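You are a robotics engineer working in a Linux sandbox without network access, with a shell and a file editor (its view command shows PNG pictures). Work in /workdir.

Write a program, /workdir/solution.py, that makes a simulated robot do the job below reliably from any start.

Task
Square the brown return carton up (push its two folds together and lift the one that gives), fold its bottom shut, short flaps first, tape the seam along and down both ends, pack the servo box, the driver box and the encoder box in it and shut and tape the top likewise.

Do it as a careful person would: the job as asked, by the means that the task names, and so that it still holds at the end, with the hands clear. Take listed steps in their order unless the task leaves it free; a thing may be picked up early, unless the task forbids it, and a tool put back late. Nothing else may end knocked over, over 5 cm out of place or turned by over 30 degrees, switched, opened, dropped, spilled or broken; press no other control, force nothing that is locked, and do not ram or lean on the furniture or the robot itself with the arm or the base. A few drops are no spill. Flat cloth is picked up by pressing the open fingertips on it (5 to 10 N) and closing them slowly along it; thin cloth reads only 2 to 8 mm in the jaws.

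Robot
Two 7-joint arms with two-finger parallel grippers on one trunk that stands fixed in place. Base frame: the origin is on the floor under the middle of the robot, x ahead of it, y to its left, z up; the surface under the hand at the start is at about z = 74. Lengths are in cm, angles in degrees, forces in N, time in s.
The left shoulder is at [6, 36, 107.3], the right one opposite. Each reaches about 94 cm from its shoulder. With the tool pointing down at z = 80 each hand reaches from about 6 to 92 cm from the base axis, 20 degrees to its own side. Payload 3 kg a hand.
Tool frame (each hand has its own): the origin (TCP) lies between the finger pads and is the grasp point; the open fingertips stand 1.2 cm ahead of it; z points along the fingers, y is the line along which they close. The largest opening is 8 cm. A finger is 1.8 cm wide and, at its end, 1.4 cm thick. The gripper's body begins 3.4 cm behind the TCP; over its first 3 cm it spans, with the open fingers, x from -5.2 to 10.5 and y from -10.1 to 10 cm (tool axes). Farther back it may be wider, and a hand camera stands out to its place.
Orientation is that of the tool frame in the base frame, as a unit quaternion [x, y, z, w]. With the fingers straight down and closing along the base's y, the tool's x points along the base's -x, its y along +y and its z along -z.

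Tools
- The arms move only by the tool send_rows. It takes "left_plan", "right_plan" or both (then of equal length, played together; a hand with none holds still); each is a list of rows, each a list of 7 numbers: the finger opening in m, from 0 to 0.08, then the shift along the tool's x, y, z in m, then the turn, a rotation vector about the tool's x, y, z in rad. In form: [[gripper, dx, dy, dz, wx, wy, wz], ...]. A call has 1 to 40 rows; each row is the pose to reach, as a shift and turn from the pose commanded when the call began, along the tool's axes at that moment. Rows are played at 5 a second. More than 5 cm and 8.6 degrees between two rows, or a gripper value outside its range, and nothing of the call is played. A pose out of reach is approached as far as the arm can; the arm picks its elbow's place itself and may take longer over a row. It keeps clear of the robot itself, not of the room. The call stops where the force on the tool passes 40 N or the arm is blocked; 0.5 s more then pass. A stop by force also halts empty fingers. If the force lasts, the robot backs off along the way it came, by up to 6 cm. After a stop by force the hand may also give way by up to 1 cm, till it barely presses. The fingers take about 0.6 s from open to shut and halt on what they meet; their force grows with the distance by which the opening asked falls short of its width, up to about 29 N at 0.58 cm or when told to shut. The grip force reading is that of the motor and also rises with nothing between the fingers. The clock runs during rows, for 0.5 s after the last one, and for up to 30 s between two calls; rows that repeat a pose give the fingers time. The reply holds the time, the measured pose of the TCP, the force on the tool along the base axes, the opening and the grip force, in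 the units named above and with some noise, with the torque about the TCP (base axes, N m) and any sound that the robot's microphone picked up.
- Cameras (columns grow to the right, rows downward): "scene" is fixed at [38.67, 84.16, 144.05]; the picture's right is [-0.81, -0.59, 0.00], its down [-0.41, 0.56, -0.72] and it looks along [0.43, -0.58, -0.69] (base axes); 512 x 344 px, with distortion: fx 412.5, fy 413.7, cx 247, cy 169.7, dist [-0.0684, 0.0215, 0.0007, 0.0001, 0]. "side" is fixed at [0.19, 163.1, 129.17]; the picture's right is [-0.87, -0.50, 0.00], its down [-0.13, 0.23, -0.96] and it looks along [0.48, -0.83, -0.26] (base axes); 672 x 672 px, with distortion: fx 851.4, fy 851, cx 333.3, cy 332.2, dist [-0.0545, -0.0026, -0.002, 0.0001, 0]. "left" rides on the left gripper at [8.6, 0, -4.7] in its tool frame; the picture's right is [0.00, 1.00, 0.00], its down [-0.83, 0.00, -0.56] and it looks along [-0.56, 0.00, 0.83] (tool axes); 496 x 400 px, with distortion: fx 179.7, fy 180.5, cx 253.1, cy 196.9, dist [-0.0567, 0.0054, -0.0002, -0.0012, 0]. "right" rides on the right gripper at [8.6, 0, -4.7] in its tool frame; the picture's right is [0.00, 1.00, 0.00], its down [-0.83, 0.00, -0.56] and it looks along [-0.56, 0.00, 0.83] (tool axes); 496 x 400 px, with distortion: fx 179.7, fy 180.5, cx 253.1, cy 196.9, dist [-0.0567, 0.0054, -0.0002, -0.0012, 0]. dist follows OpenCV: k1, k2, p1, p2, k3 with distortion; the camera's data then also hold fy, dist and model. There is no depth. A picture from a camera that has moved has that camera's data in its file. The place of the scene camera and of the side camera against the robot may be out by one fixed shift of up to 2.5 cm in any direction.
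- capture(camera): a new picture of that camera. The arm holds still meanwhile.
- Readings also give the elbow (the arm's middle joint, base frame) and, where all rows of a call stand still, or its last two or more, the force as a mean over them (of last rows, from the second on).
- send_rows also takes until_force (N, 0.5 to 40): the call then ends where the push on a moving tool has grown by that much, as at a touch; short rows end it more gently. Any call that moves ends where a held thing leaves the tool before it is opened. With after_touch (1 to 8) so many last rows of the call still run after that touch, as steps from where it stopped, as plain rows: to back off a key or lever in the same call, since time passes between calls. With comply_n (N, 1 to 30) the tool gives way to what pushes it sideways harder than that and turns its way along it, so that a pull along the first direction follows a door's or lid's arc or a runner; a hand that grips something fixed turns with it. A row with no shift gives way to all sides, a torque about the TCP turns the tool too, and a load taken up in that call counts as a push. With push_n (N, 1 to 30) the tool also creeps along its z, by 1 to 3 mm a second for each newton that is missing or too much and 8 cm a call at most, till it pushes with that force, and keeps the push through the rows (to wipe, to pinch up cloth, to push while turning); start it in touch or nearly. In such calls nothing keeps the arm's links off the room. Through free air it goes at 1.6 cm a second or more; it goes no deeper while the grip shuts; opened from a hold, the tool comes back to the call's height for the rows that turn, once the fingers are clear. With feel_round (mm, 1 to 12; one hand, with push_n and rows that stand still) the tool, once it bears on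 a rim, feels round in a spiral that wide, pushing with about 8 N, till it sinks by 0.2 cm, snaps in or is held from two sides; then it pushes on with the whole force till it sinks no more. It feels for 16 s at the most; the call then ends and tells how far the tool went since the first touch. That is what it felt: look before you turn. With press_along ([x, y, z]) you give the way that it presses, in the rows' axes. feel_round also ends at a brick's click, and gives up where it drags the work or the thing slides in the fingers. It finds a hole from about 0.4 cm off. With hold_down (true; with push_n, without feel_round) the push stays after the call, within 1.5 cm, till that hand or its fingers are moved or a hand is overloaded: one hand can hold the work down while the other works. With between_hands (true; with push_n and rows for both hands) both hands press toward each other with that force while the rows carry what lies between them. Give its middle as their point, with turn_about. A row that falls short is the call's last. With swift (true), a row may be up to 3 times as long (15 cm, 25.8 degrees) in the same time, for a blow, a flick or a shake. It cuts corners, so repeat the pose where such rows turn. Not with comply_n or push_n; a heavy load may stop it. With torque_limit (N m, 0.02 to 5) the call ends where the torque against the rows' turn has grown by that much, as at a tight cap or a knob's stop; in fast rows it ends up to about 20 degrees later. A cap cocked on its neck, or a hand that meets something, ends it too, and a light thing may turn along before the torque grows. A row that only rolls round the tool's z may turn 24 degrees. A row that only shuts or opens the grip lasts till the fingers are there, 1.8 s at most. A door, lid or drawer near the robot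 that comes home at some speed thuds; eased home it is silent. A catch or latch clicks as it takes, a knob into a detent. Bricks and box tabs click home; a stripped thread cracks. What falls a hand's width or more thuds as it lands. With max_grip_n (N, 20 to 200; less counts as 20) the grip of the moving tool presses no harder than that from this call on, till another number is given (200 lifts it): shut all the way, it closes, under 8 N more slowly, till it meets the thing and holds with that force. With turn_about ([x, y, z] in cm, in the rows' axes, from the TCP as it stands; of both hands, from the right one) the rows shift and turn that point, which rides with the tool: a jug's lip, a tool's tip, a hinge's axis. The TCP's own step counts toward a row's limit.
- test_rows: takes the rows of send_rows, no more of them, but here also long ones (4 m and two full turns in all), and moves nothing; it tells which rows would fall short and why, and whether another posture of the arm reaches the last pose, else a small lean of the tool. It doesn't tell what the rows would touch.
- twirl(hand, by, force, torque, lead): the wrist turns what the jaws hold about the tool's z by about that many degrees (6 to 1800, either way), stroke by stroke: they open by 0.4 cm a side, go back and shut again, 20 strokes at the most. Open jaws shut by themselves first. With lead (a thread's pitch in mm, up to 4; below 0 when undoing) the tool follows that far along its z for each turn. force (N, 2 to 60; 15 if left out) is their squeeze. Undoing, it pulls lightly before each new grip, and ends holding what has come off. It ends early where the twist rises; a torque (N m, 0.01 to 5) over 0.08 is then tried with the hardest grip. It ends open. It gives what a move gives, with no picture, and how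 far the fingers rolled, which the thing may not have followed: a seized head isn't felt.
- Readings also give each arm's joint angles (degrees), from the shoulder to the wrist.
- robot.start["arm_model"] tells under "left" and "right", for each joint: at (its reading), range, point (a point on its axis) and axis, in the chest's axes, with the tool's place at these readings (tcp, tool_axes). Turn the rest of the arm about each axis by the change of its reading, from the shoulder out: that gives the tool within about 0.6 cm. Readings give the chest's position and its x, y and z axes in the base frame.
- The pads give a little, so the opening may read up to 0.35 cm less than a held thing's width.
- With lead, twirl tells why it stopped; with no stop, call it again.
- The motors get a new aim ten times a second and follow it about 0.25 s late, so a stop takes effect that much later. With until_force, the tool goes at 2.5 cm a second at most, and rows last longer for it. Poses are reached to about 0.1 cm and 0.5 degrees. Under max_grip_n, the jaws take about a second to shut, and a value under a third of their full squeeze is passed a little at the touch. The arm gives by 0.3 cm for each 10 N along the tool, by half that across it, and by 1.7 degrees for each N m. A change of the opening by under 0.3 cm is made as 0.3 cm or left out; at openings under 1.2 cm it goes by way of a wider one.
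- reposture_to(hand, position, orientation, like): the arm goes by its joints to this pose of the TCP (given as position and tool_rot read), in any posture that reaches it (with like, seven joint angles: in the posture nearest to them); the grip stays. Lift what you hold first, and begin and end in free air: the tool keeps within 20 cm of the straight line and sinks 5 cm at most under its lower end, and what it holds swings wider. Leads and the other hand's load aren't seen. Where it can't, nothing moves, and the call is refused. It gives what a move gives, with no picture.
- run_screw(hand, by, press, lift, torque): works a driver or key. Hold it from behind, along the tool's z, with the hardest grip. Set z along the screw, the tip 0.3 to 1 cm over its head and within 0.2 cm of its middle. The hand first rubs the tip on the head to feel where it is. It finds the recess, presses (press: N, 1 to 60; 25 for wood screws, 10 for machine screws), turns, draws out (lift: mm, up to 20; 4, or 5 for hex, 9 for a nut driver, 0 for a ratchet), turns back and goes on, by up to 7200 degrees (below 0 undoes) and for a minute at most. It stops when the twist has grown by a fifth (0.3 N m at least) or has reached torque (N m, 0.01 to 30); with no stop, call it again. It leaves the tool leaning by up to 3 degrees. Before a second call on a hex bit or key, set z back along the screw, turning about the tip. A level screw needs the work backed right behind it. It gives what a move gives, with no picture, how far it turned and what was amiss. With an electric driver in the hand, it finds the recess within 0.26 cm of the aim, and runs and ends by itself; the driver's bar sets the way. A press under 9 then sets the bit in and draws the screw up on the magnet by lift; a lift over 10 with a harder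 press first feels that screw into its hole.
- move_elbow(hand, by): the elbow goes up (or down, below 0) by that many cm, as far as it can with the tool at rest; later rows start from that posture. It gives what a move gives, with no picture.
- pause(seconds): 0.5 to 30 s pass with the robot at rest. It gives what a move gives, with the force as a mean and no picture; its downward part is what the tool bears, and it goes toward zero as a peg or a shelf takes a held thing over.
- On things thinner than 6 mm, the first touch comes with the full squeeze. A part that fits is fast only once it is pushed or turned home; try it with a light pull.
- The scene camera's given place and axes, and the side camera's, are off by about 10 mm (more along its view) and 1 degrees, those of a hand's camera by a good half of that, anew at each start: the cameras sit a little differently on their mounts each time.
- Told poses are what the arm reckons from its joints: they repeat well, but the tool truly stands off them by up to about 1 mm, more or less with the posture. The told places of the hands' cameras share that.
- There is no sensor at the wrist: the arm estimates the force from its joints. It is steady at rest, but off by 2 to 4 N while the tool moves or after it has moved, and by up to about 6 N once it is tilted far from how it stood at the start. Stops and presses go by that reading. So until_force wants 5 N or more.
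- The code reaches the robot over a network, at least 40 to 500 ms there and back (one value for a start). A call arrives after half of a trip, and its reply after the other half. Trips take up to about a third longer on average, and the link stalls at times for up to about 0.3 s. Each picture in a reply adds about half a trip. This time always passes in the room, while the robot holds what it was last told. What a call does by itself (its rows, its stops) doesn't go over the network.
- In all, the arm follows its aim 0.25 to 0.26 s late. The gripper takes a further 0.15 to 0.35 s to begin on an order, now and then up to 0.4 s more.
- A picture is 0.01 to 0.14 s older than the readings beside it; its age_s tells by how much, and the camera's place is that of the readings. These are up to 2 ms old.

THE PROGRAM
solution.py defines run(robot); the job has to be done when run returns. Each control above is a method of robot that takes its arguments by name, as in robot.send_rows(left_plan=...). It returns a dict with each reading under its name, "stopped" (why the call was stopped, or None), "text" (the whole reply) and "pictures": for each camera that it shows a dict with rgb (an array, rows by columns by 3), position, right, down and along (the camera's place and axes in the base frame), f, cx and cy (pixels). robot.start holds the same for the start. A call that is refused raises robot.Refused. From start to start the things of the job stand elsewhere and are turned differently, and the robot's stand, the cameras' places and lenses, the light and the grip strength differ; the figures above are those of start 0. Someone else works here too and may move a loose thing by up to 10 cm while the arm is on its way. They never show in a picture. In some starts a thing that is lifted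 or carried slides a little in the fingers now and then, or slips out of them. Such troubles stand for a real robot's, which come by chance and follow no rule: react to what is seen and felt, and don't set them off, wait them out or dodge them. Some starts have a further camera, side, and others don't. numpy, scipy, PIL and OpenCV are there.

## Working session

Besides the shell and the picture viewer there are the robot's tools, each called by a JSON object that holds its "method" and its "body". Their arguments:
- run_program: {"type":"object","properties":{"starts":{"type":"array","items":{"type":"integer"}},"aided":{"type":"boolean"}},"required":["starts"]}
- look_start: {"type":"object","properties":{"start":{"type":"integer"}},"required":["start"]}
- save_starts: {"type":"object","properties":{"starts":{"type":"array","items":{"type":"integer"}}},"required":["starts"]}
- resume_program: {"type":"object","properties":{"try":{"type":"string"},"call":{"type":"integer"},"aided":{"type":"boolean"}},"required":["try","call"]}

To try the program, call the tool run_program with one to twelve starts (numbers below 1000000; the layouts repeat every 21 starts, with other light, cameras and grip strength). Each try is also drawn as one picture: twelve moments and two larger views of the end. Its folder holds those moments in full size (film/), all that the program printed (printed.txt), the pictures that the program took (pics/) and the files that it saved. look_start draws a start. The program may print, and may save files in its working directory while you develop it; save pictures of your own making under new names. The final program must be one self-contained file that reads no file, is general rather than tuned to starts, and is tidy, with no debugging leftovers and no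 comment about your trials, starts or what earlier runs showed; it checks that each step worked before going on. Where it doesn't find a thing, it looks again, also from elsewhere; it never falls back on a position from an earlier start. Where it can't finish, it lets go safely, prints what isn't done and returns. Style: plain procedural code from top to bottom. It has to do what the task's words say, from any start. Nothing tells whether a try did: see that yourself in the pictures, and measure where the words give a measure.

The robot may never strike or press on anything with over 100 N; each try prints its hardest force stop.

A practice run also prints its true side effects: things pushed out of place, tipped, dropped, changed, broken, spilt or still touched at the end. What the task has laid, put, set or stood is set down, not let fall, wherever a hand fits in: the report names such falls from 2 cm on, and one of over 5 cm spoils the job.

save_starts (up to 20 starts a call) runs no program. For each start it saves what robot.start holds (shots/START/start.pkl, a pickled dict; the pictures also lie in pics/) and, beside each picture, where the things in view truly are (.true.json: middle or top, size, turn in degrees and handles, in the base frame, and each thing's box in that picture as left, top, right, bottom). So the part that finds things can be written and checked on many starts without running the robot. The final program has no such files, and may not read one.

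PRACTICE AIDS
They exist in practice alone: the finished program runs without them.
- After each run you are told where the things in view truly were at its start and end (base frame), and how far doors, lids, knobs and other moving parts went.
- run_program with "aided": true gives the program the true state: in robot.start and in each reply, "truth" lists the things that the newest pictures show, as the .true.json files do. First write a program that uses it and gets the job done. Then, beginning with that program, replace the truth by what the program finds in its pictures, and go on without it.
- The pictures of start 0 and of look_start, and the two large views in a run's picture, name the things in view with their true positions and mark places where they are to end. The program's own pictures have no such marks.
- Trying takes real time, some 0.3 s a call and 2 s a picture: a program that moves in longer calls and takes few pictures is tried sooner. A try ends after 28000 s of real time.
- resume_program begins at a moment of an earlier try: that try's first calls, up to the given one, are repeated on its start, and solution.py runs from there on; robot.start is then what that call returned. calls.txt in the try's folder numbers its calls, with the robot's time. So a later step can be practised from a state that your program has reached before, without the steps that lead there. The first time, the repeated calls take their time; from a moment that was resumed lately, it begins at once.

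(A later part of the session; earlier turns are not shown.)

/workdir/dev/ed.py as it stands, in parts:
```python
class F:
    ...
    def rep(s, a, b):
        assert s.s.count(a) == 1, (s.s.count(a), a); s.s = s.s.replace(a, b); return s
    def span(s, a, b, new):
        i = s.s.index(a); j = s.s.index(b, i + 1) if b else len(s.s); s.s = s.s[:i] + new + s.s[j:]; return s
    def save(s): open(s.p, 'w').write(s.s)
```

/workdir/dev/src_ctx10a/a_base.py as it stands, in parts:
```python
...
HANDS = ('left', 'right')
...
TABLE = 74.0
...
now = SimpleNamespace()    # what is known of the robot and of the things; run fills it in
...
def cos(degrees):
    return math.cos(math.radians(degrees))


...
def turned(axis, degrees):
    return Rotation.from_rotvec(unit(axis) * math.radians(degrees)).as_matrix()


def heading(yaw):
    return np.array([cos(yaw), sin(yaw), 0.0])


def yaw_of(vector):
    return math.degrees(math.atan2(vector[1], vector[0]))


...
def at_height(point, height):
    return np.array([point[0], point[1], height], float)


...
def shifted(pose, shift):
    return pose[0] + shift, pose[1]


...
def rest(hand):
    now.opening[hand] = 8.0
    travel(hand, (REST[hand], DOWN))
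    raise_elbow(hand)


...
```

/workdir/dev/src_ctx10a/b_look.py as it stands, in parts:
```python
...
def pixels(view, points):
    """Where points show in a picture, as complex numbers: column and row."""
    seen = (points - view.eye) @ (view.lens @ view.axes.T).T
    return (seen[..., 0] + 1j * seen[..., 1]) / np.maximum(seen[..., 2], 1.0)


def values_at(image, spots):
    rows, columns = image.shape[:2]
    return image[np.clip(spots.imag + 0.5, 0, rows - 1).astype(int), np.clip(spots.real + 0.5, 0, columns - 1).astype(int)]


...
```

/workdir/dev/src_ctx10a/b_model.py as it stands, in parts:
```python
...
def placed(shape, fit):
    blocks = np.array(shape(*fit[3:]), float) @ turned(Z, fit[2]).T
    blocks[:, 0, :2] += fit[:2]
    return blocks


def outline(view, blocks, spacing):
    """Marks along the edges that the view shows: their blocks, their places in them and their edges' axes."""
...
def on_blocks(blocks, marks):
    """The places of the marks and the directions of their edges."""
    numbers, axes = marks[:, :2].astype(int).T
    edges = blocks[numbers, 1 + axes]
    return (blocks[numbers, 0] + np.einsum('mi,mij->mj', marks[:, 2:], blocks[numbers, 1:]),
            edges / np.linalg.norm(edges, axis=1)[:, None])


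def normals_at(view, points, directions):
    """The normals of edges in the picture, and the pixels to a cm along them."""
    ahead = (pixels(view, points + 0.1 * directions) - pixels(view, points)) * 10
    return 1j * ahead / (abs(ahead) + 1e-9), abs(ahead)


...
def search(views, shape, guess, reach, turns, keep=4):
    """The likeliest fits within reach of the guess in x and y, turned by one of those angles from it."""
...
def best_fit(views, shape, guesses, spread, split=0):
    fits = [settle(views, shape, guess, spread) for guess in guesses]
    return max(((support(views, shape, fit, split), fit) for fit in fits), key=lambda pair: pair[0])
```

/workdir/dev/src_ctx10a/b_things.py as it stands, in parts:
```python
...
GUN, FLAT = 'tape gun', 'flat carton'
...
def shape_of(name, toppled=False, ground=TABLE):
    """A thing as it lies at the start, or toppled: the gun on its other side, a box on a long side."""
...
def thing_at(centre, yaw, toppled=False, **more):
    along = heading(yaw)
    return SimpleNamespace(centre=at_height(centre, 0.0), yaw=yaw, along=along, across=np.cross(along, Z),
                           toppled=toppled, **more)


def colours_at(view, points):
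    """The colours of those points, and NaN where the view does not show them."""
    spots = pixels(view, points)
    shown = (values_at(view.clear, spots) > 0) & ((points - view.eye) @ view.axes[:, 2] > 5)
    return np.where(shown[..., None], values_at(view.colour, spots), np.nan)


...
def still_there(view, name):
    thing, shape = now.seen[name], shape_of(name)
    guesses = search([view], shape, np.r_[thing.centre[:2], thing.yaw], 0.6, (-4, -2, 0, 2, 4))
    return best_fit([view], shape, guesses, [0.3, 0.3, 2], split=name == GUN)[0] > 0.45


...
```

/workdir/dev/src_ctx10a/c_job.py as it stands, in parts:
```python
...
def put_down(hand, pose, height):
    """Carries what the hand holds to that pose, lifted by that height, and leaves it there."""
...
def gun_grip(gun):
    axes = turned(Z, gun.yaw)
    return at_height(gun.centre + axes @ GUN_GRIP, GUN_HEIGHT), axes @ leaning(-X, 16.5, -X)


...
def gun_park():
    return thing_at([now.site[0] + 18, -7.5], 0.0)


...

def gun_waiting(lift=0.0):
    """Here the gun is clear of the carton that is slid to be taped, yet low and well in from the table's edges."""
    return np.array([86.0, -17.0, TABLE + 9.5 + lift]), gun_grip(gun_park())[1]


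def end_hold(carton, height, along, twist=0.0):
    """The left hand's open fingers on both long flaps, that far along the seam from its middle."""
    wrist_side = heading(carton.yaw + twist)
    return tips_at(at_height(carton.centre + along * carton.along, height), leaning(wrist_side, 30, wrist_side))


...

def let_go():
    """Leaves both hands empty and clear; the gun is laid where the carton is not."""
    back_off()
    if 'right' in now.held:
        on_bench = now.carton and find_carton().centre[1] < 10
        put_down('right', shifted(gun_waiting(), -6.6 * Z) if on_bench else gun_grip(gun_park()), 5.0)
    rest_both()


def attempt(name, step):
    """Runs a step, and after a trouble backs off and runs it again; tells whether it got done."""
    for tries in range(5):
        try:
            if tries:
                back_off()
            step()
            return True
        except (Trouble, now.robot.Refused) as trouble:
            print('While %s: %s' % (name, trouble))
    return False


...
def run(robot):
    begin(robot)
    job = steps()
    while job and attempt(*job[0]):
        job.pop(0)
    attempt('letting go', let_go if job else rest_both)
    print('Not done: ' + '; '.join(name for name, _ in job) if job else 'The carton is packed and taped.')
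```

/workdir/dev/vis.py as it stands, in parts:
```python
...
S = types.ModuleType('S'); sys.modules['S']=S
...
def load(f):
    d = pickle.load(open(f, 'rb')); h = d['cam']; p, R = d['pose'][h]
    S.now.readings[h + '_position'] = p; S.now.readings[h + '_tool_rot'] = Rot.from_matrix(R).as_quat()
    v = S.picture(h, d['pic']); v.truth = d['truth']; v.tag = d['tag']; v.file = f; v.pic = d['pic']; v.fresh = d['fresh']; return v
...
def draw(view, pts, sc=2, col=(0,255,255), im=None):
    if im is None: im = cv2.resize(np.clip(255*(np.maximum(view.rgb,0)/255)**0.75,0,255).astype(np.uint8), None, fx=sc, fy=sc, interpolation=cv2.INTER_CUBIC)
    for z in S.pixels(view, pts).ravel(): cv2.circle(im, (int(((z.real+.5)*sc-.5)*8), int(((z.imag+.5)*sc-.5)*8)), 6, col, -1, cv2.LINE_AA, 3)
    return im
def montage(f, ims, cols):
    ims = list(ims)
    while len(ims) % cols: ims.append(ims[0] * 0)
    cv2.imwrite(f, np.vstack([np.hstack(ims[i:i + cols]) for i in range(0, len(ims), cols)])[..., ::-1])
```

```bash
cd /workdir; cat src/b_things.py
```

```text
# ------------------------------------------------------------------ finding the things

GUN, FLAT = 'tape gun', 'flat carton'
# How far the left, right, far and near flap are folded in.
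UNFOLDED, FOLDED, SHUT, SPREAD = (0, 0, 0, 0), (88, 88, 38, 38), (90, 90, 90, 90), (-65, -65, -52, -52)
GUN_PLATE = [(8.0, 4.1), (-4.0, 3.7), (-4.0, -2.1), (6.7, -2.2), (14.6, 4.3)]    # on top when the gun is toppled
DEPTH = WALL / 2 + FLAP    # from the middle of the walls to the tips of unfolded flaps
TOPS = {**{name: size[2] for name, size in BOXES.items()}, GUN: 5.35, FLAT: 0.9}


def strokes(points, height):
    """Thin blocks that stand for an edge through those points."""
    points = [at_height(point, height) for point in points]
    return [np.array([a, b - a, 0.02 * unit(np.cross(b - a, Z)), 0.02 * Z]) for a, b in zip(points, points[1:])]


def ring(x, y, radius, angles):
    return strokes([[x, y, 0] + radius * heading(angle) for angle in angles], TABLE + TOPS[GUN])


def size_of(name, toppled):
    length, width, height = BOXES[name]
    return (length, height, width) if toppled else (length, width, height)


def shape_of(name, toppled=False, ground=TABLE):
    """A thing as it lies at the start, or toppled: the gun on its other side, a box on a long side."""
    if name == GUN and toppled:
        blocks = [block((-15.25, -4.0), (0.78, 2.82), (TABLE + 0.9, TABLE + 3.2))]
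        blocks += strokes(GUN_PLATE, TABLE + 5.5) + ring(3.7, -0.92, 5.35, range(195, 346, 25))
    elif name == GUN:
        blocks = [block((-15.25, -2.5), (-2.82, -0.78), (TABLE + 1.75, TABLE + 4.05))]
        blocks += ring(3.7, 0.92, 3.62, np.linspace(0, 360, 17)) + ring(3.7, 0.92, 5.35, np.linspace(0, 360, 17))
    elif name == FLAT:
        blocks = [block(np.array([-0.5, 0.5]) * (LENGTH + WIDTH), (-DEPTH, DEPTH), (TABLE, TABLE + TOPS[name]))]
    else:
        length, width, height = size_of(name, toppled)
        ends, top = (-length / 2, length / 2), ground + height
        bottom = ground if ground == TABLE else top - 0.02    # inside the carton only its lid shows
        stripe = block(ends, (-0.43 * width, -0.335 * width), (top, top + 0.02))
        blocks = [block(ends, (-width / 2, width / 2), (bottom, top))] + ([] if toppled else [stripe])
    return lambda: blocks


def ways_to_lie(name):
    return (False, True) if name in now.fallen else (False,)


def thing_at(centre, yaw, toppled=False, **more):
    along = heading(yaw)
    return SimpleNamespace(centre=at_height(centre, 0.0), yaw=yaw, along=along, across=np.cross(along, Z),
                           toppled=toppled, **more)


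def colours_at(view, points):
    """The colours of those points, and NaN where the view does not show them."""
    spots = pixels(view, points)
    shown = (values_at(view.clear, spots) > 0) & ((points - view.eye) @ view.axes[:, 2] > 5)
    return np.where(shown[..., None], values_at(view.colour, spots), np.nan)


def from_above(views, height):
    """A grid over the table at that height, and its colours against the table's own."""
    xs, ys = np.arange(now.edge, now.edge + 46, 0.5), np.arange(-42, 86, 0.5)
    grid = np.stack(np.meshgrid(xs, ys, [TABLE + height], indexing='ij'), axis=-1)[:, :, 0]
    total, count = np.zeros(grid.shape), np.full(grid.shape[:2], 0.05)
    for view in views:
        colours = colours_at(view, grid)
        shown = np.isfinite(colours[..., 0])
        table = colours[shown & (abs(grid[..., 0] - now.edge - 16) < 13) & (abs(grid[..., 1] - 30) < 52)]
        if len(table) > 100:
            palest = table[np.argsort(table[:, 1] + table[:, 2])[len(table) // 20:len(table) // 3]]
            weight = shown * (30 / np.linalg.norm(grid - view.eye, axis=2)) ** 3
            total += weight[..., None] * np.nan_to_num(colours - np.median(palest, axis=0))
            count += weight
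    return grid, total / count[..., None]


def likeness(views, name):
    """A grid over the table, and how much that thing's colours show round each of its places, 1 being plenty."""
    def blurred(image, radius):
        return cv2.GaussianBlur(image, (0, 0), 2 * radius, borderType=cv2.BORDER_CONSTANT)

    grid, colours = from_above(views, TOPS[name])
    red, yellow = colours[..., 1], colours[..., 2]
    if name == 'servo box':
        score = blurred(np.clip(-2 * np.maximum(red, yellow), 0, 0.5), 2)
    elif name == 'driver box':
        score = blurred(np.clip(2 * np.minimum(-red, yellow + 0.05), 0, 0.5), 2)
    elif name == 'encoder box':    # white, with a red stripe
        ground = cv2.morphologyEx(red, cv2.MORPH_OPEN, np.ones((5, 5)))
        white = maximum_filter(np.hypot(ground, yellow), 5) < 0.22
        score = 20 * blurred(np.clip(red - ground - 0.04, 0, 0.2) * white, 1.5)
    elif name == GUN:
        score = blurred(np.clip(red - yellow, 0, 0.6), 3)
    else:
        score = blurred(np.exp(-((red - 0.17) ** 2 + (yellow - 0.22) ** 2) / 0.12 ** 2), 7)
    return grid, score


def slit_darkness(views, flat):
    """How dark the slits between the flaps are where they should lie."""
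    ends = np.r_[np.arange(5.5, 11, 0.5), -np.arange(5.5, 11, 0.5)]
    points = (at_height(flat.centre, TABLE + 1.3) + ends[:, None, None] * flat.across
              + ((WIDTH - LENGTH) / 2 + np.arange(-1.2, 1.3, 0.1))[:, None] * flat.along)
    greys = np.concatenate([colours_at(view, points)[..., 0] for view in views])
    greys = greys[np.isfinite(greys).all(axis=1)]
    return np.sum(np.median(greys, axis=1) - greys.min(axis=1))


def spot(views, name, *places):
    """Where the views show that thing lying on the table, at one of those places or elsewhere, or None."""
    def fitted(toppled):
        shape = shape_of(name, toppled)
        turns = np.arange(0, 180 if name == FLAT else 360, 10 if name in BOXES else 5)
        guesses = search(near, shape, np.r_[place[:2], 0.0], 3.0 if name in BOXES else 6.0, turns)
        return *best_fit(near, shape, guesses, [2, 2, 10], split=name == GUN), toppled

    grid, colour = likeness(views, name)
    peaks = (colour == maximum_filter(colour, 11)) & (colour > 0.04)
    for place in [*places, *grid[peaks][np.argsort(-colour[peaks])[:4]]]:
        place = at_height(place, TABLE + TOPS[name])
        near = [view for view in views if np.isfinite(colours_at(view, place)[0])]
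        near = sorted(near, key=lambda view: np.linalg.norm(view.eye - place))[:4]
        if not near:
            continue
        score, fit, toppled = max(map(fitted, ways_to_lie(name)), key=lambda found: found[0])
        hue = colour[np.linalg.norm(grid[..., :2] - fit[:2], axis=2) < 2].max(initial=0)
        if score > 0.55 and hue > 0.04:
            both_ways = [thing_at(fit, wrapped(fit[2] + turn), toppled, score=score) for turn in (0, 180)]
            now.seen[name] = max(both_ways, key=partial(slit_darkness, near)) if name == FLAT else both_ways[0]
            return now.seen[name]
    return None


def still_there(view, name):
    thing, shape = now.seen[name], shape_of(name)
    guesses = search([view], shape, np.r_[thing.centre[:2], thing.yaw], 0.6, (-4, -2, 0, 2, 4))
    return best_fit([view], shape, guesses, [0.3, 0.3, 2], split=name == GUN)[0] > 0.45


def survey(shift=0.0):
    """Pictures of the whole table from both hands."""
    rest_both()
    views = []
    for pair in SURVEY:
        move_both([looking(np.add(eye, [0, shift, abs(shift)]), target) for eye, target in pair])
        views += [photo(hand) for hand in HANDS]
    rest_both()
    return views


def find_table():
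    """Calibrates both cameras, finds the table's front edge and chooses the site of the work."""
    def edge():
        return [block((0, 0.02), (-35, 45), (TABLE - 0.02, TABLE))]

    views = survey()
    for hand in HANDS:
        calibrate([view for view in views if view.hand == hand])
    guesses = search(views, edge, np.array([55.0, SITE_Y, 0.0]), (11.4, 0), np.arange(-6, 7), keep=3)
    score, fit = best_fit(views, edge, guesses, [1, 0.01, 2])
    if score < 0.3:
        raise Trouble("the table's edge was not seen")
    now.edge, now.site = fit[0], np.array([fit[0] + 9.5, SITE_Y, 0.0])
    for name in TOPS:
        spot(views, name)


def hand_for(place):
    return 'left' if place[1] > SITE_Y else 'right'


def look_down(hand, place, back, up, bearing=0.0):
    """A picture of that place from so far back toward the shoulder, or round from there, and so far up."""
    target = at_height(place, TABLE + 2)
    away = heading(yaw_of(target - SHOULDER[hand]) + bearing)
    poses = [looking(target - (back + more) * away + up * Z, target) for more in range(30)]
    now.opening[hand] = 8.0
    travel(hand, next((pose for pose in poses if within_reach(hand, pose)), poses[-1]))
    return photo(hand)


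def find(name):
    """Looks closely at a thing where it was last seen, and over the whole table when it is not there."""
    back, up = (9, 18) if name in BOXES else (12, 25)
    for shift in (0, 0, 3, -3):
        if name in now.seen:
            expected = now.seen.pop(name).centre
            hand = {GUN: 'right', FLAT: 'left'}.get(name) or hand_for(expected)
            views = [look_down(hand, expected, back, up, bearing) for bearing in (-45 * SIDE[hand], 0)]
            thing = spot(views, name, expected)
            if thing and np.linalg.norm(thing.centre - expected) < 6:
                return thing
        if name not in now.seen:
            spot(survey(shift), name)
    raise Trouble('the %s was not found' % name)


def hinges(carton, end, short):
    """The hinge's middle and the outward direction of the left hand's flap and of the right hand's."""
    out, half = (carton.along, LENGTH / 2) if short else (carton.across, WIDTH / 2)
    middle = at_height(carton.centre, RIM[end] - BOARD * short)
    return [(middle + half * out, out), (middle - half * out, -out)]


def carton_shape(state):
    """The carton lying on a long wall, open or with its far end shut, or standing with its bottom or top up."""
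    half_x, half_y = LENGTH / 2 + BOARD, WIDTH / 2 + BOARD

    def lying(shear):
        body = block((-half_x, half_x), (-DEPTH if state == 'open' else -WALL / 2 - BOARD, DEPTH), (TABLE, TABLE + 2 * half_y))
        body[0, 0] -= WIDTH / 2 * sin(shear)
        body[3] = WIDTH * X * sin(shear) + (WIDTH * cos(shear) + 2 * BOARD) * Z
        return [body]

    def standing(shear, *folds):
        blocks = [block((-half_x, half_x), (-half_y, half_y), (TABLE, RIM[state]))]
        flaps = [flap for short in (True, False) for flap in hinges(thing_at(0 * X, 0), state, short)]
        for (hinge, out), fold, length in zip(flaps, folds, (WIDTH, WIDTH, LENGTH, LENGTH)):
            side = np.cross(Z, out) * (length - 0.5)
            blocks.append([hinge - side / 2, side, FLAP * (Z * cos(fold) - out * sin(fold)),
                           BOARD * (out * cos(fold) + Z * sin(fold))])
        return np.array(blocks) @ np.array([X, Y + X * sin(shear), Z])

    return standing if state in RIM else lying


def fit_carton(views, expected, reach):
    """The carton in that state, within reach of where it is expected, with its shear and the folds of its flaps."""
    def refolded(fit):
        for i in range(4, len(fit)):
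            options = [np.r_[fit[:i], fold, fit[i + 1:]] for fold in np.arange(-78, 95 if i < 6 else 60, 6)]
            fit = max(options, key=lambda fit: support(views, shape, fit) - 4e-4 * abs(fit[i] - folds[i - 4]))
        return fit

    state, shape, folds = expected.state, carton_shape(expected.state), expected.folds
    if state in now.taped:
        shape, folds = lambda shear: carton_shape(state)(shear, *SHUT), ()
    spread = [2, 2, 10, 2 if state in RIM else 8] + [15] * len(folds)
    fits = []
    for shear in range(-87, 15, 6) if state == 'open' else [0]:
        fits += search(views, shape, np.r_[expected.centre[:2], expected.yaw, shear, folds], reach,
                       np.arange(-reach, reach + 1) * 4, keep=3)
    fits = sorted(fits, key=lambda fit: -support(views, shape, fit))[:5]
    for _ in range(2):
        score, fit = best_fit(views, shape, map(refolded, fits), spread)
        fits = [fit]
    return thing_at(fit, fit[2], shear=fit[3], folds=fit[4:], score=score, views=views, state=state)


def carton_views(carton, round_by):
    """Two pictures from opposite corners; the left hand takes both while the right holds the gun."""
    centre, yaw, top = carton.centre, carton.yaw, RIM.get(carton.state, TABLE + 11)
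    target = at_height(centre, (TABLE + top) / 2 + 2)
    offsets = [(-17, 21), (-17, -21)] if yaw < 130 else [(-20, 15), (12, 21)]
    if yaw < 130 and 'right' not in now.held:
        round_by += np.clip(yaw - 90, -20, 25)
    eyes = [at_height(centre, top + 22) + turned(Z, round_by) @ [*offset, 0] for offset in offsets]
    now.opening['left'] = 8.0
    if 'right' not in now.held:
        now.opening['right'] = 8.0
        travel_both([looking(eye, target) for eye in eyes])
        return [photo(hand) for hand in HANDS]
    views = []
    for eye in eyes[::-1]:
        travel('left', looking(np.maximum(eye, -3.0), target))    # not too near the gun
        views.append(photo('left'))
    return views


def expect(state, folds=(), centre=None, yaw=90.0):
    """Notes how the carton will be after the coming move: near that place, or else near the site."""
    before = now.carton if now.carton and now.carton.views else None
    now.carton = thing_at(now.site if centre is None else centre, yaw, state=state, folds=folds, views=None,
                          before=before)


def expect_folds(folds):
    expect(now.carton.state, folds, now.carton.centre, now.carton.yaw)


def find_carton():
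    """The carton as it was found last, or as it is found anew if something may have touched it since.

    After a move that was broken off it may as well be as it was before that move, or half way.
    """
    expected = now.carton
    if expected.views:
        return expected
    options = [expected]
    if now.broken_off and expected.before:
        before = expected.before
        options += [before, thing_at((before.centre + expected.centre) / 2, (before.yaw + expected.yaw) / 2,
                                     state=expected.state, folds=expected.folds)]
    for round_by, reach in ((0, 5), (15, 12), (-15, 12)):
        fits, views = [], None
        for option in options:
            if not views or np.linalg.norm(option.centre - expected.centre) > 6:
                views = carton_views(option, round_by)
            fits.append(fit_carton(views, option, reach))
            if fits[-1].score > 0.65:
                break
        carton = max(fits, key=lambda fit: fit.score)
        if carton.score > 0.45:
            now.carton, now.broken_off = carton, False
            return carton
    raise Trouble('the carton was not found')
```

```bash
cd /workdir; cat > /tmp/t.py <<'E'
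exec(open('/workdir/dev/vis.py').read())
rs=np.random.RandomState(0); res=[]
for run in ['runs/084_start%d'%k for k in (139,140,141,142,148,154)]:
    for f in sorted(glob.glob(run+'/look_*_pre_right.pkl'))[:3]:
        d=pickle.load(open(f,'rb')); S.now.mount.update(d['mount']); v=load(f)
        t=v.truth['red tape gun']
        if np.linalg.norm(np.array(t['centre'][:2])-d['pose']['right'][0][:2])>6: continue
        shape=S.shape_of(S.GUN)
        def sc(c,y,reach=0.6):
            g=S.search([v],shape,np.r_[c[:2],y],reach,(-4,-2,0,2,4)); return S.best_fit([v],shape,g,[.3,.3,2],split=True)[0]
        c=np.array(t['centre']); ok=sc(c,t['yaw'])
        bad=[(round(sc(c+r*S.heading(a),t['yaw']),2),round(r,1),round(a)) for r,a in [(r,t['yaw']+a) for r in (2,3,5,8) for a in (0,180)]+list(zip(rs.uniform(2,10,6),rs.uniform(0,360,6)))]
        print(f[5:], '%.2f'%ok, sorted(bad)[::-1][:3])
E
python3 /tmp/t.py
```

```text
084_start139/look_015_pre_right.pkl 0.47 [(np.float64(0.5), 2, 182), (np.float64(0.47), 3, 182), (np.float64(0.35), 3, 2)]
084_start139/look_036_pre_right.pkl 0.38 [(np.float64(0.54), np.float64(2.2), 166), (np.float64(0.39), 3, 0), (np.float64(0.36), 5, 0)]
084_start139/look_041_pre_right.pkl 0.38 [(np.float64(0.58), 3, 180), (np.float64(0.51), 2, 180), (np.float64(0.5), np.float64(3.1), 164)]
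084_start140/look_032_pre_right.pkl 0.80 [(np.float64(0.53), 2, -2), (np.float64(0.49), 3, -2), (np.float64(0.38), 8, -2)]
084_start140/look_051_pre_right.pkl 0.69 [(np.float64(0.51), 2, 0), (np.float64(0.48), 3, 0), (np.float64(0.35), 5, 0)]
084_start141/look_023_pre_right.pkl 0.87 [(np.float64(0.59), np.float64(2.9), 35), (np.float64(0.57), 2, 2), (np.float64(0.54), np.float64(3.1), 35)]
084_start142/look_025_pre_right.pkl 0.29 [(np.float64(0.9), np.float64(2.3), 149), (np.float64(0.9), 2, 182), (np.float64(0.52), 2, 2)]
084_start142/look_044_pre_right.pkl 0.87 [(np.float64(0.86), 2, 180), (np.float64(0.52), 2, 0), (np.float64(0.41), np.float64(2.8), 258)]
084_start148/look_020_pre_right.pkl 0.42 [(np.float64(0.53), 2, 178), (np.float64(0.41), np.float64(2.2), 346), (np.float64(0.41), np.float64(2.0), 207)]
084_start148/look_023_pre_right.pkl 0.45 [(np.float64(0.55), 2, 178), (np.float64(0.4), 2, -2), (np.float64(0.36), 8, -2)]
084_start148/look_026_pre_right.pkl 0.47 [(np.float64(0.54), 2, 178), (np.float64(0.4), 2, -2), (np.float64(0.39), np.float64(7.8), 7)]
084_start154/look_020_pre_right.pkl 0.44 [(np.float64(0.49), 2, 179), (np.float64(0.48), 3, 179), (np.float64(0.46), np.float64(3.1), 235)]
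084_start154/look_041_pre_right.pkl 0.63 [(np.float64(0.85), 2, 180), (np.float64(0.56), 3, 180), (np.float64(0.55), 2, 0)]
```

```bash
cd /workdir; cat > /tmp/t.py <<'E'
exec(open('/workdir/dev/vis.py').read())
ims=[]
for f in ['084_start139/look_036_pre_right.pkl','084_start148/look_020_pre_right.pkl','084_start141/look_023_pre_right.pkl','084_start154/look_020_pre_right.pkl']:
    f='runs/'+f; d=pickle.load(open(f,'rb')); S.now.mount.update(d['mount']); v=load(f)
    p,R=d['pose']['right']; yaw=S.yaw_of(-R[:,0]); c=p-S.turned(S.Z,yaw)@S.GUN_GRIP
    shape=S.shape_of(S.GUN)
    g=S.search([v],shape,np.r_[c[:2],yaw],0.6,(-4,-2,0,2,4)); s,fit=S.best_fit([v],shape,g,[.3,.3,2],split=True)
    b=S.placed(shape,fit); m=S.outline(v,b,.7); pts,dirs=S.on_blocks(b,m); n,sc=S.normals_at(v,pts,dirs)
    a=(S.values_at(v.lines,S.pixels(v,pts))/n**2).real
    print(f,s,fit-np.r_[c[:2],yaw],'handle',(a*sc)[m[:,0]==0].sum()/sc[m[:,0]==0].sum(),'rings',(a*sc)[m[:,0]>0].sum()/sc[m[:,0]>0].sum(), sc[m[:,0]>0].sum())
    ims.append(draw(v,pts,sc=1.5))
montage('view/a.png',ims,2)
E
python3 /tmp/t.py
```

```text
runs/084_start139/look_036_pre_right.pkl 0.3942036986630384 [-0.03  0.08 -1.77] handle 0.6103709730988879 rings 0.39420369866303845 1028.6808796347216
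runs/084_start148/look_020_pre_right.pkl 0.741361891379476 [-0.37  0.25  0.66] handle 0.8766075699999247 rings 0.7413618913794762 1062.1131923381452
runs/084_start141/look_023_pre_right.pkl 0.8685554436028085 [0.04 0.02 0.28] handle 0.8685554436028087 rings 0.899060438864216 1000.5465736909803
runs/084_start154/look_020_pre_right.pkl 0.8355106734324277 [-1.    0.36  0.81] handle 0.8564023904101443 rings 0.8355106734324279 968.760808086361
```

View /workdir/view/a.png

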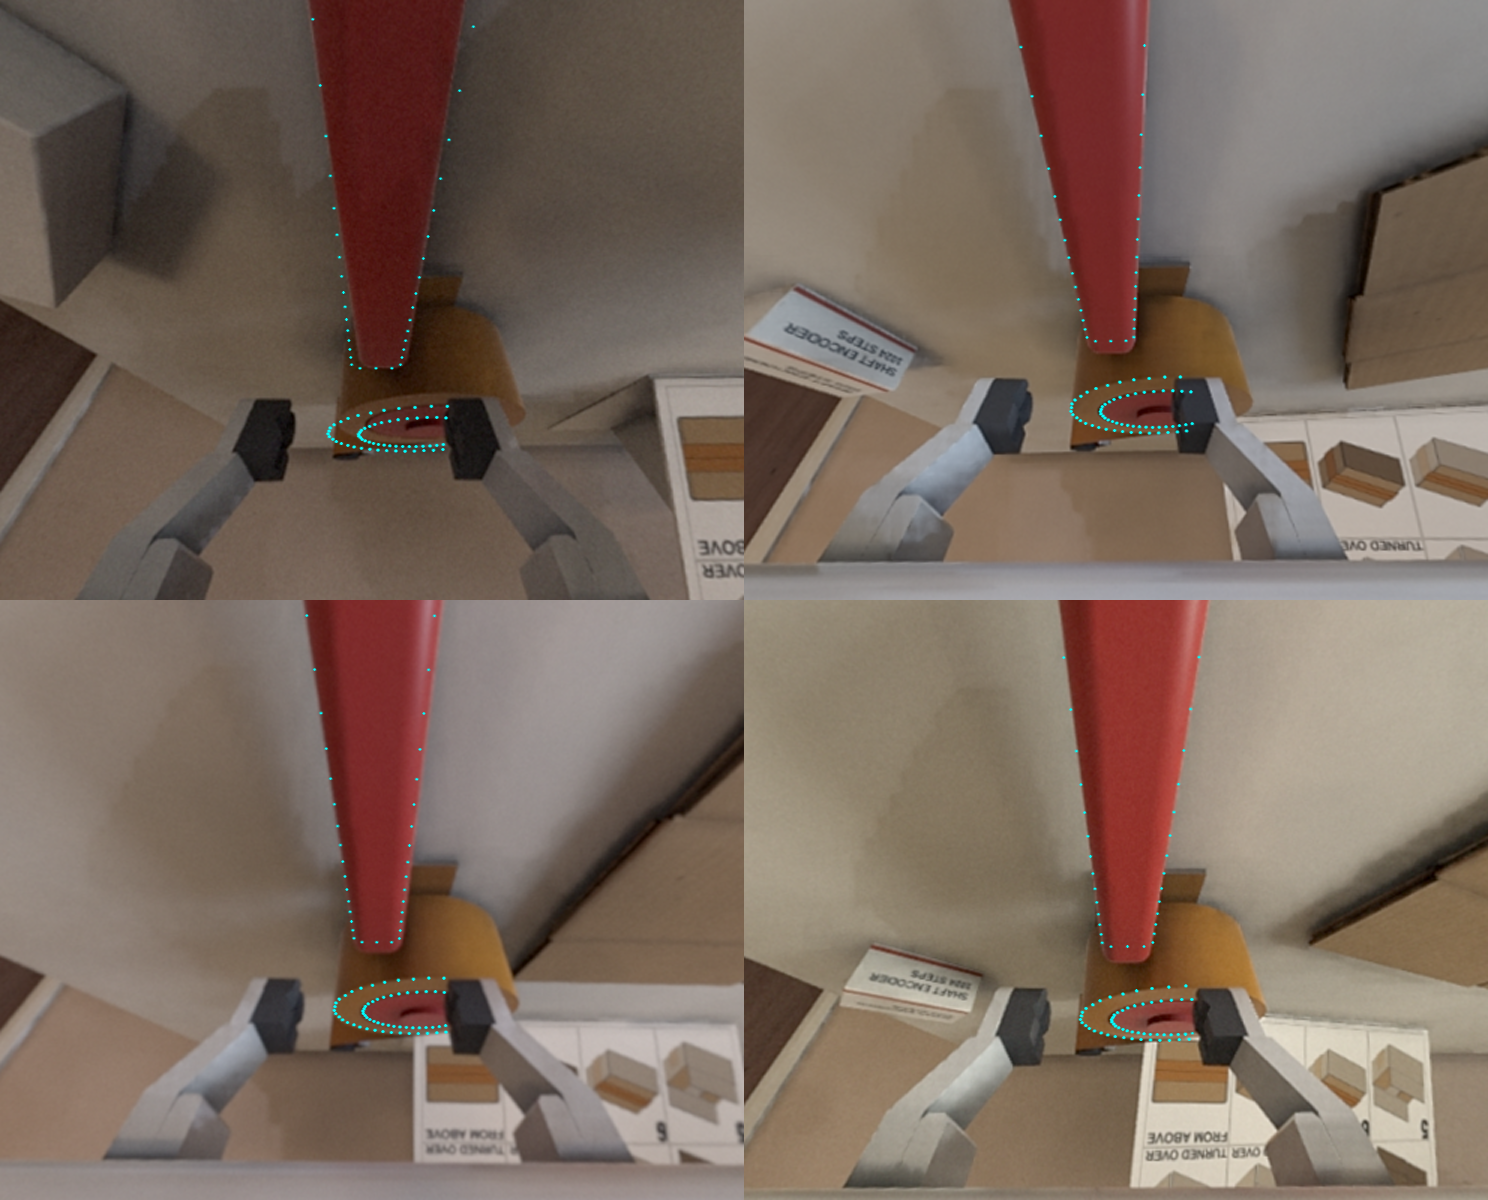

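```bash
cd /workdir; cat > /tmp/t.py <<'E'
exec(open('/workdir/dev/vis.py').read())
rows=[]
for f in sorted(glob.glob('runs/08[34]*/look_*_pre_right.pkl')+glob.glob('runs/079*/look_*_pre_right.pkl')):
    d=pickle.load(open(f,'rb')); p,R=d['pose']['right']
    if abs(p[2]-81.9)>0.25 or abs(R[2,2]+S.cos(16.5))>0.005: continue
    S.now.mount.update(d['mount']); v=load(f)
    yaw=S.yaw_of(-R[:,0]); t=S.thing_at(p-S.turned(S.Z,yaw)@S.GUN_GRIP,yaw)
    us=(-10,-7,-4.5,-3,-2,-1,0,1,2)
    c=S.colours_at(v,np.array([S.at_height(t.centre+u*t.along-1.8*t.across,78) for u in us]))
    rows.append(c[:,1]-c[:,2])
rows=np.array(rows); print(len(rows)); print(us); print(np.nanmin(rows,0)); print(np.nanmedian(rows,0)); print(np.nanmax(rows,0)); print(np.isnan(rows).sum(0))
E
python3 /tmp/t.py
```

```text
107
(-10, -7, -4.5, -3, -2, -1, 0, 1, 2)
[-0.12 -0.1  -0.45 -0.46 -0.41 -0.43 -0.38 -0.42 -0.34]
[-0.    0.   -0.24 -0.25 -0.22 -0.21 -0.19 -0.15 -0.07]
[ 0.08  0.08 -0.02 -0.04 -0.07 -0.09 -0.03  0.03  0.1 ]
[ 0  0  0 20 54 79 45 17  5]
```

```bash
cd /workdir; sed -i 's/-1.8\*t.across/+1.8*t.across/' /tmp/t.py; python3 /tmp/t.py
```

```text
107
(-10, -7, -4.5, -3, -2, -1, 0, 1, 2)
[ 0.9   0.8   0.74  0.71 -0.14 -0.21 -0.27 -0.24 -0.27]
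[ 1.07  1.03  0.95  0.9   0.84  0.02 -0.09 -0.1  -0.1 ]
[1.21 1.23 1.15 1.09 1.07 0.59 0.24 0.08 0.04]
[0 0 0 0 0 0 0 0 0]
```

```bash
cd /workdir; cat > /tmp/p.py <<'E'
exec(open('/workdir/dev/ed.py').read())
F('src/b_things.py').span('def still_there', 'def survey', '''def still_there(view, name):
    """Whether a picture from just over the grip shows the thing where it was seen."""
    thing, shape = now.seen[name], shape_of(name)
    if name == GUN:    # its handle is red up to the roll
        colours = colours_at(view, at_height(thing.centre + 1.8 * thing.across, TABLE + 4)
                             + np.outer([-10, -7, -4.5, 0.5], thing.along))
        return list(colours[:, 1] - colours[:, 2] > 0.45) == [True, True, True, False]
    guesses = search([view], shape, np.r_[thing.centre[:2], thing.yaw], 0.6, (-4, -2, 0, 2, 4))
    return best_fit([view], shape, guesses, [0.3, 0.3, 2])[0] > 0.35


''').save()
F('src/c_job.py').span('def gun_waiting', 'def end_hold', '''def gun_waiting(lift=0.0):
    """Here the gun is low over the table, and both it and the right arm are clear of the carton's way."""
    return shifted(gun_grip(thing_at([86.3, -19.2], 22.0)), (6.6 + lift) * Z)


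''').span('def let_go', 'def attempt', '''def let_go():
    """Lays the gun down, if it is still held, and takes the empty hands out of the way."""
    if 'right' in now.held and now.held['right'].name == GUN:
        put_down('right', gun_waiting(-6.6) if now.carton else gun_grip(gun_park()), 6.6)
    for hand in HANDS:
        if hand not in now.held:
            rest(hand)


''').rep('''    attempt('letting go', let_go if job else rest_both)
''', '''    if job:
        attempt('backing off', back_off)
    attempt('letting go', let_go)
''').save()
E
python3 /tmp/p.py; python3 - <<'E'
exec(open('/workdir/dev/vis.py').read())
S.now.site=np.array([68,18,0]); print(S.gun_waiting())
E
dev/go 8 8 084_start139
```

```text
(array([ 82.99, -22.48,  83.5 ]), array([[-0.89, -0.37,  0.26],
       [-0.36,  0.93,  0.11],
       [-0.28,  0.  , -0.96]]))
resume at call 127
```

{"method": "resume_program", "body": {"try": "084_start139", "call": 127, "aided": true}}

```text
start 139: the program ran to its end; ended at 494 s after 80 calls; force stops 0; side effects: none; picture: runs/087_start139/film.png
truly, at the start (base frame, cm): brown return carton middle [72.4, 36.8, 74.2], turned -90.0 degrees; servo box middle [77.0, 56.5, 76.1], turned 119.0 degrees; brown return carton inside top [68.4, 36.7, 81.3], turned -90.0 degrees; driver box middle [72.5, 72.7, 75.5], turned 87.0 degrees; encoder box middle [76.8, -21.0, 75.7], turned -41.0 degrees; red tape gun middle [78.9, 4.1, 76.9], turned 2.0 degrees; brown return carton right bottom flap middle [64.7, 19.7, 74.4], turned to -0.0 degrees (shut 90.0, open 0.0); brown return carton back bottom flap middle [64.3, 22.7, 75.1], turned to 0.0 degrees (shut 90.0, open 0.0); brown return carton back wall middle [72.4,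 22.8, 75.1], turned to 178.0 degrees (shut 90.0, open 0.0); brown return carton left bottom flap middle [64.6, 39.7, 74.8], turned to 0.0 degrees (shut 90.0, open 0.0); brown return carton back top flap middle [80.6, 22.8, 75.1], turned to 0.0 degrees (shut 90.0, open 0.0); brown return carton front bottom flap middle [64.2, 36.7, 74.2], turned to 0.0 degrees (shut 90.0, open 0.0); brown return carton left wall middle [72.3, 39.8, 74.8], turned to 2.0 degrees (shut 90.0, open 0.0)
truly, at the end (base frame, cm): brown return carton middle [60.9, 18.0, 85.6], turned -90.0 degrees; servo box middle [77.0, 56.5, 76.1], turned 119.0 degrees; brown return carton inside top [68.1, 17.9, 89.6], turned -90.0 degrees; driver box middle [72.5, 72.7, 75.5], turned 87.0 degrees; encoder box middle [76.8, -21.0, 75.7], turned -41.0 degrees; brown return carton left wall middle [68.2, 27.8, 85.6], turned to 87.2 degrees (shut 90.0, open 0.0); brown return carton left bottom flap middle [68.0, 24.3, 89.3], turned to 97.7 degrees (shut 90.0, open 0.0); brown return carton front bottom flap middle [64.4, 18.0, 90.2], turned to 90.5 degrees (shut 90.0, open 0.0); brown return carton right wall middle [68.0, 7.4, 85.6], turned to 87.2 degrees (shut 90.0, open 0.0); brown return carton left top flap middle [68.2, 27.8, 77.9], turned to 0.0 degrees (shut 90.0, open 0.0); brown return carton right bottom flap middle [68.2, 11.0, 89.6], turned to 92.6 degrees (shut 90.0, open 0.0); brown return carton back bottom flap middle [71.7, 17.3, 90.2], turned to 90.4 degrees (shut 90.0, open 0.0); brown return carton back wall middle [75.2, 17.2, 85.6], turned to 92.8 degrees (shut 90.0, open 0.0); brown return carton right top flap middle [68.0, 7.5, 77.9], turned to 1.2 degrees (shut 90.0, open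 0.0); brown return carton front top flap middle [61.3, 18.0, 77.5], turned to 6.7 degrees (shut 90.0, open 0.0); brown return carton back top flap middle [75.3, 17.2, 77.5], turned to -1.3 degrees (shut 90.0, open 0.0)
truly, parts that move: brown return carton right bottom flap turns from 90 (shut) to 0 (open) degrees: -0 at the start, -0 to 92.6 on the way, 92.6 at the end; brown return carton back bottom flap turns from 90 (shut) to 0 (open) degrees: 0 at the start, 0 to 90.4 on the way, 90.4 at the end; brown return carton back wall turns from 90 (shut) to 0 (open) degrees: 178 at the start, 87.5 to 178 on the way, 92.8 at the end; brown return carton left bottom flap turns from 90 (shut) to 0 (open) degrees: 0 at the start, 0 to 98 on the way, 97.7 at the end; brown return carton back top flap turns from 90 (shut) to 0 (open) degrees: 0 at the start, -2.9 to 1.8 on the way, -1.3 at the end; brown return carton front bottom flap turns from 90 (shut) to 0 (open) degrees: 0 at the start, 0 to 90.6 on the way, 90.5 at the end; brown return carton left wall turns from 90 (shut) to 0 (open) degrees: 2 at the start, 2 to 92.5 on the way, 87.2 at the end; brown return carton right wall turns from 90 (shut) to 0 (open) degrees: 88.2 at the start, 87.2 to 92.5 on the way, 87.2 at the end
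DONE
```

```bash
cd /workdir; W=150 dev/lg 100 | grep -v "roll:" ; dev/go 16 16 084_start141
```

```text
128 carton_views:733 L58.0,31.7,110.3 F-0,-0,0 R57.6,4.7,110.2 F-0,-1,-1 q13,10,26 | C61.7,18.3,85.6_y-90_t90 bb=42 bt=2 fb=41 lb=97 lw=88 rb=93  
   carton bottom [68.72 17.93] 88 sh-1 s0.52 [81 97 47 27] err [-0.16 -0.15] -1.6 true [97, 93, 42, 41]
131 look_down:650 R82.5,-16.1,97.9 F-0,-1,0 |   
133 look_down:650 R80.6,-10.0,97.0 F-0,-1,0 | bt=2  
   found tape gun [86.14 -7.93] -1 s0.67 err [-0.76 -0.33] -0.7
135 pick_up:808 R81.9,-9.6,82.0 F-0,-0,1 o5.00 |   
137 pick_up:811 R81.9,-9.7,76.9 F-0,-1,-0 o5.00 |   
138 pick_up:813 R81.9,-9.7,76.9 F-1,-1,-0 o2.20 | sw16.6,0.7  
   grip right 36.3
139 take_gun:1031 R81.8,-9.6,79.4 F-0,-1,-6 o2.20 | sw16.4,0.7  
140 tape_seam:1567 R83.0,-22.6,83.4 F-1,-2,-3 o2.20 | sw16.7,0.7  
141 press_flaps:1425 L68.9,26.0,97.3 F-1,2,1 | bt=2 sw17.3,0.7  
142 press_on:1414 L69.2,26.0,92.5 F0,1,15 | C61.6,18.3,85.6_y-90_t90 bb=77 fb=81  
143 slide_carton:1456 L60.0,-0.7,92.1 F1,-1,10 q89,37,-52 | C67.2,-9.1,85.2_y-8_t88 bb=82 bt=-2 fb=79 ft=22 lw=92  
144 lift_off:1430 L60.0,-0.7,97.7 F0,-3,1 q96,32,-61 | C67.5,-8.3,85.6_y-3_t90 bb=46 fb=47 ft=8 lw=89 sw16.6,0.7  
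145 carton_views:737 L75.4,10.7,109.8 F-2,0,0 q29,44,-25 | sw17.3,0.6  
147 carton_views:737 L55.7,7.2,110.0 F-0,-1,1 q66,-5,-35 | sw16.6,0.6  
   carton bottom [67.72 -1.02] 178 sh2 s0.60 [86 89 45 46] err [-0.24  0.11] 0.6 true [97, 93, 46, 47]
149 press_flaps:1425 L60.1,-0.8,97.2 F1,-3,3 q74,22,-40 | sw17.3,0.7  
150 press_on:1414 L60.2,-0.9,92.3 F2,-3,16 q71,27,-37 | C67.5,-8.2,85.6_y-3_t90 bb=83 fb=79 ft=7  
151 run_tape:1509 R79.1,-0.8,113.8 F2,1,-4 o2.20 q-12,38,44 | C67.5,-8.3,85.6_y-3_t90 bb=84 fb=80 sw16.7,0.6  
160 run_tape:1515 L59.1,-0.6,94.7 F0,-3,0 q75,23,-40 | C67.3,-8.0,85.6_y-1_t90  
161 run_tape:1516 L69.5,5.3,92.6 F-2,2,-0 | ft=8 sw18.1,0.8  
162 run_tape:1518 L69.4,5.2,91.9 F-5,2,10 | C67.3,-8.1,85.6_y-1_t90 sw18.0,0.8  
167 run_tape:1521 L69.2,0.1,92.5 F-0,2,1 | C67.4,-8.0,85.6_y-1_t90 sw17.7,0.6  
168 press_on:1414 L69.2,0.1,91.8 F-4,3,11 | C67.4,-8.1,85.6_y-1_t90 sw17.7,0.7  
173 lift_off:1430 L69.3,0.2,97.2 F-2,2,-2 | C68.3,-7.9,85.6_y1_t90 sw17.9,0.6  
174 rest:234 L58.0,46.0,106.0 F0,-0,0 | sw17.9,0.7  
176 run_tape:1528 R83.0,-22.6,83.5 F-0,-0,-4 o2.20 | sw18.0,0.6  
177 carton_views:737 L74.9,11.8,109.8 F-1,-0,0 |   
179 carton_views:737 L55.4,8.2,110.0 F0,-0,1 |   
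   carton bottom [68.03 -0.56] 181 sh-1 s0.57 [] err [-0.48  0.15] 0.0 true [98, 93, 90, 90]
181 press_flaps:1425 L64.8,-0.6,97.2 F-0,-2,1 | sw18.6,0.7  
182 press_on:1414 L64.8,-0.7,91.8 F1,-3,4 | C68.4,-7.8,85.6_y1_t90 sw18.0,0.6  
183 press_on:1418 | C68.4,-7.9,85.6_y1_t90 sw18.6,0.6  
184 press_on:1418 L64.8,-0.7,91.8 F0,-3,10 |   
185 press_on:1418 |   
186 press_on:1418 L64.8,-0.8,91.8 F-1,-2,15 |   
187 slide_carton:1456 L68.3,21.0,91.7 F3,-1,12 q-51,55,68 | C61.2,17.8,85.2_y-90_t88 bt=-3 ft=19 sw18.0,0.7  
188 lift_off:1430 L68.2,21.1,97.0 F-1,2,0 q-54,52,73 | C60.9,18.0,85.6_y-90_t90 ft=7 sw18.0,0.6  
189 carton_views:737 L57.2,4.5,110.3 F0,-3,1 q-11,12,52 |   
191 carton_views:737 L57.1,31.5,110.3 F0,-1,0 | sw18.6,0.6  
   carton bottom [67.71 17.52] 91 sh4 s0.52 [] err [-0.37 -0.14] 0.8 true [98, 93, 90, 90]
193 rest:234 L58.0,46.1,106.0 F-1,-1,1 |   
194 tape_seam:1561 R81.8,-9.3,81.9 F-0,-1,-4 o2.20 | sw18.3,0.6  
195 put_down:826 R81.8,-9.4,78.1 F-1,-1,-3 o2.20 | sw18.5,0.7  
196 put_down:827 R81.9,-9.4,77.0 F-2,-1,0 o2.20 | sw17.9,0.7  
197 release:820 R81.8,-9.4,76.9 F-1,-1,-0 o4.40 | [red t_86.8,-7.6,76.9_y0_t0]  
198 put_down:829 R81.8,-9.4,84.9 F-1,-1,0 o4.40 |   
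199 look_down:650 R82.3,-16.3,97.6 F-0,-1,1 q-0,51,23 |   
201 look_down:650 R80.1,-11.2,97.0 F-0,-2,-0 |   
   found tape gun [86.37 -8.12] -2 s0.73 err [-0.43 -0.52] -1.8
203 rest:234 R56.0,-18.1,106.0 F-1,-1,0 | ft=7  
204 bare_places:1534 L61.8,34.2,106.1 F0,-1,0 R62.2,0.7,106.1 F-0,-0,-0 q8,13,25 |   
207 rest_both:240 L58.0,46.0,106.0 F-0,-2,1 R56.0,-17.9,106.1 F-0,-1,-0 |   
   tape 55 63 72 74 75 73 72 76 80 77 77 80 75 71
#### 9 taping its bottom t=494
resume at call 386
```

{"method": "resume_program", "body": {"try": "084_start141", "call": 386, "aided": true}}

```text
start 141: the program ran to its end; ended at 1222 s after 97 calls; force stops 0; side effects: none; picture: runs/088_start141/film.png
truly, at the start (base frame, cm): brown return carton middle [72.3, 36.0, 74.2], turned -90.0 degrees; servo box middle [62.4, 60.4, 76.1], turned -167.0 degrees; brown return carton inside top [68.3, 36.0, 81.3], turned -90.0 degrees; driver box middle [81.2, 57.5, 75.5], turned 130.0 degrees; encoder box middle [63.4, -12.8, 75.7], turned -80.0 degrees; brown return carton right bottom flap middle [64.5, 19.0, 74.4], turned to -0.0 degrees (shut 90.0, open 0.0); brown return carton back bottom flap middle [64.2, 22.0, 75.1], turned to 0.0 degrees (shut 90.0, open 0.0); brown return carton left bottom flap middle [64.5, 39.0, 74.8], turned to 0.0 degrees (shut 90.0, open 0.0); brown return carton front bottom flap middle [64.2, 36.0, 74.2], turned to 0.0 degrees (shut 90.0, open 0.0); red tape gun middle [75.2, 2.4, 76.9], turned 2.0 degrees; brown return carton back wall middle [72.3, 22.0, 75.1], turned to 178.0 degrees (shut 90.0, open 0.0); brown return carton left wall middle [72.3, 39.0, 74.8], turned to 2.0 degrees (shut 90.0, open 0.0); brown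 return carton back top flap middle [80.4, 22.0, 75.1], turned to 0.0 degrees (shut 90.0, open 0.0)
truly, at the end (base frame, cm): brown return carton middle [70.8, 24.6, 78.7], turned -92.0 degrees; servo box middle [64.0, 30.9, 76.8], turned -2.0 degrees; brown return carton inside top [63.7, 24.8, 74.8], turned -92.0 degrees; driver box middle [63.9, 18.1, 76.2], turned -2.0 degrees; encoder box middle [64.3, 23.7, 76.2], turned -1.0 degrees; brown return carton left top flap middle [64.0, 31.1, 82.9], turned to 89.7 degrees (shut 90.0, open 0.0); brown return carton left wall middle [64.0, 34.7, 78.7], turned to 87.4 degrees (shut 90.0, open 0.0); brown return carton back top flap middle [60.0, 24.3, 83.3], turned to 90.0 degrees (shut 90.0, open 0.0); brown return carton front top flap middle [67.3, 24.7, 83.3], turned to 90.0 degrees (shut 90.0, open 0.0); brown return carton back wall middle [56.5, 24.4, 78.7], turned to 92.6 degrees (shut 90.0, open 0.0); brown return carton left bottom flap middle [64.0, 31.1, 74.5], turned to 89.7 degrees (shut 90.0, open 0.0); brown return carton right top flap middle [63.3, 17.9, 82.9], turned to 89.7 degrees (shut 90.0, open 0.0); brown return carton back bottom flap middle [60.0, 24.3, 74.2], turned to 90.0 degrees (shut 90.0, open 0.0); brown return carton front bottom flap middle [67.3, 24.7, 74.2], turned to 90.0 degrees (shut 90.0, open 0.0); red tape gun middle [75.2, 2.4, 76.9], turned 2.0 degrees; brown return carton right wall middle [63.3, 14.3, 78.7], turned to 87.4 degrees (shut 90.0, open 0.0)
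truly, parts that move: brown return carton right bottom flap turns from 90 (shut) to 0 (open) degrees: -0 at the start, -0 to 152.5 on the way, 89.7 at the end; brown return carton back bottom flap turns from 90 (shut) to 0 (open) degrees: 0 at the start, 0 to 90.4 on the way, 90 at the end; brown return carton left bottom flap turns from 90 (shut) to 0 (open) degrees: 0 at the start, 0 to 161.5 on the way, 89.7 at the end; brown return carton front bottom flap turns from 90 (shut) to 0 (open) degrees: 0 at the start, 0 to 90.4 on the way, 90 at the end; brown return carton back wall turns from 90 (shut) to 0 (open) degrees: 178 at the start, 45 to 178 on the way, 92.6 at the end; brown return carton left wall turns from 90 (shut) to 0 (open) degrees: 2 at the start, 2 to 135 on the way, 87.4 at the end; brown return carton back top flap turns from 90 (shut) to 0 (open) degrees: 0 at the start, -100 to 90 on the way, 90 at the end; brown return carton left top flap turns from 90 (shut) to 0 (open) degrees: 0 at the start, -138.3 to 122.9 on the way, 89.7 at the end
DONE
```

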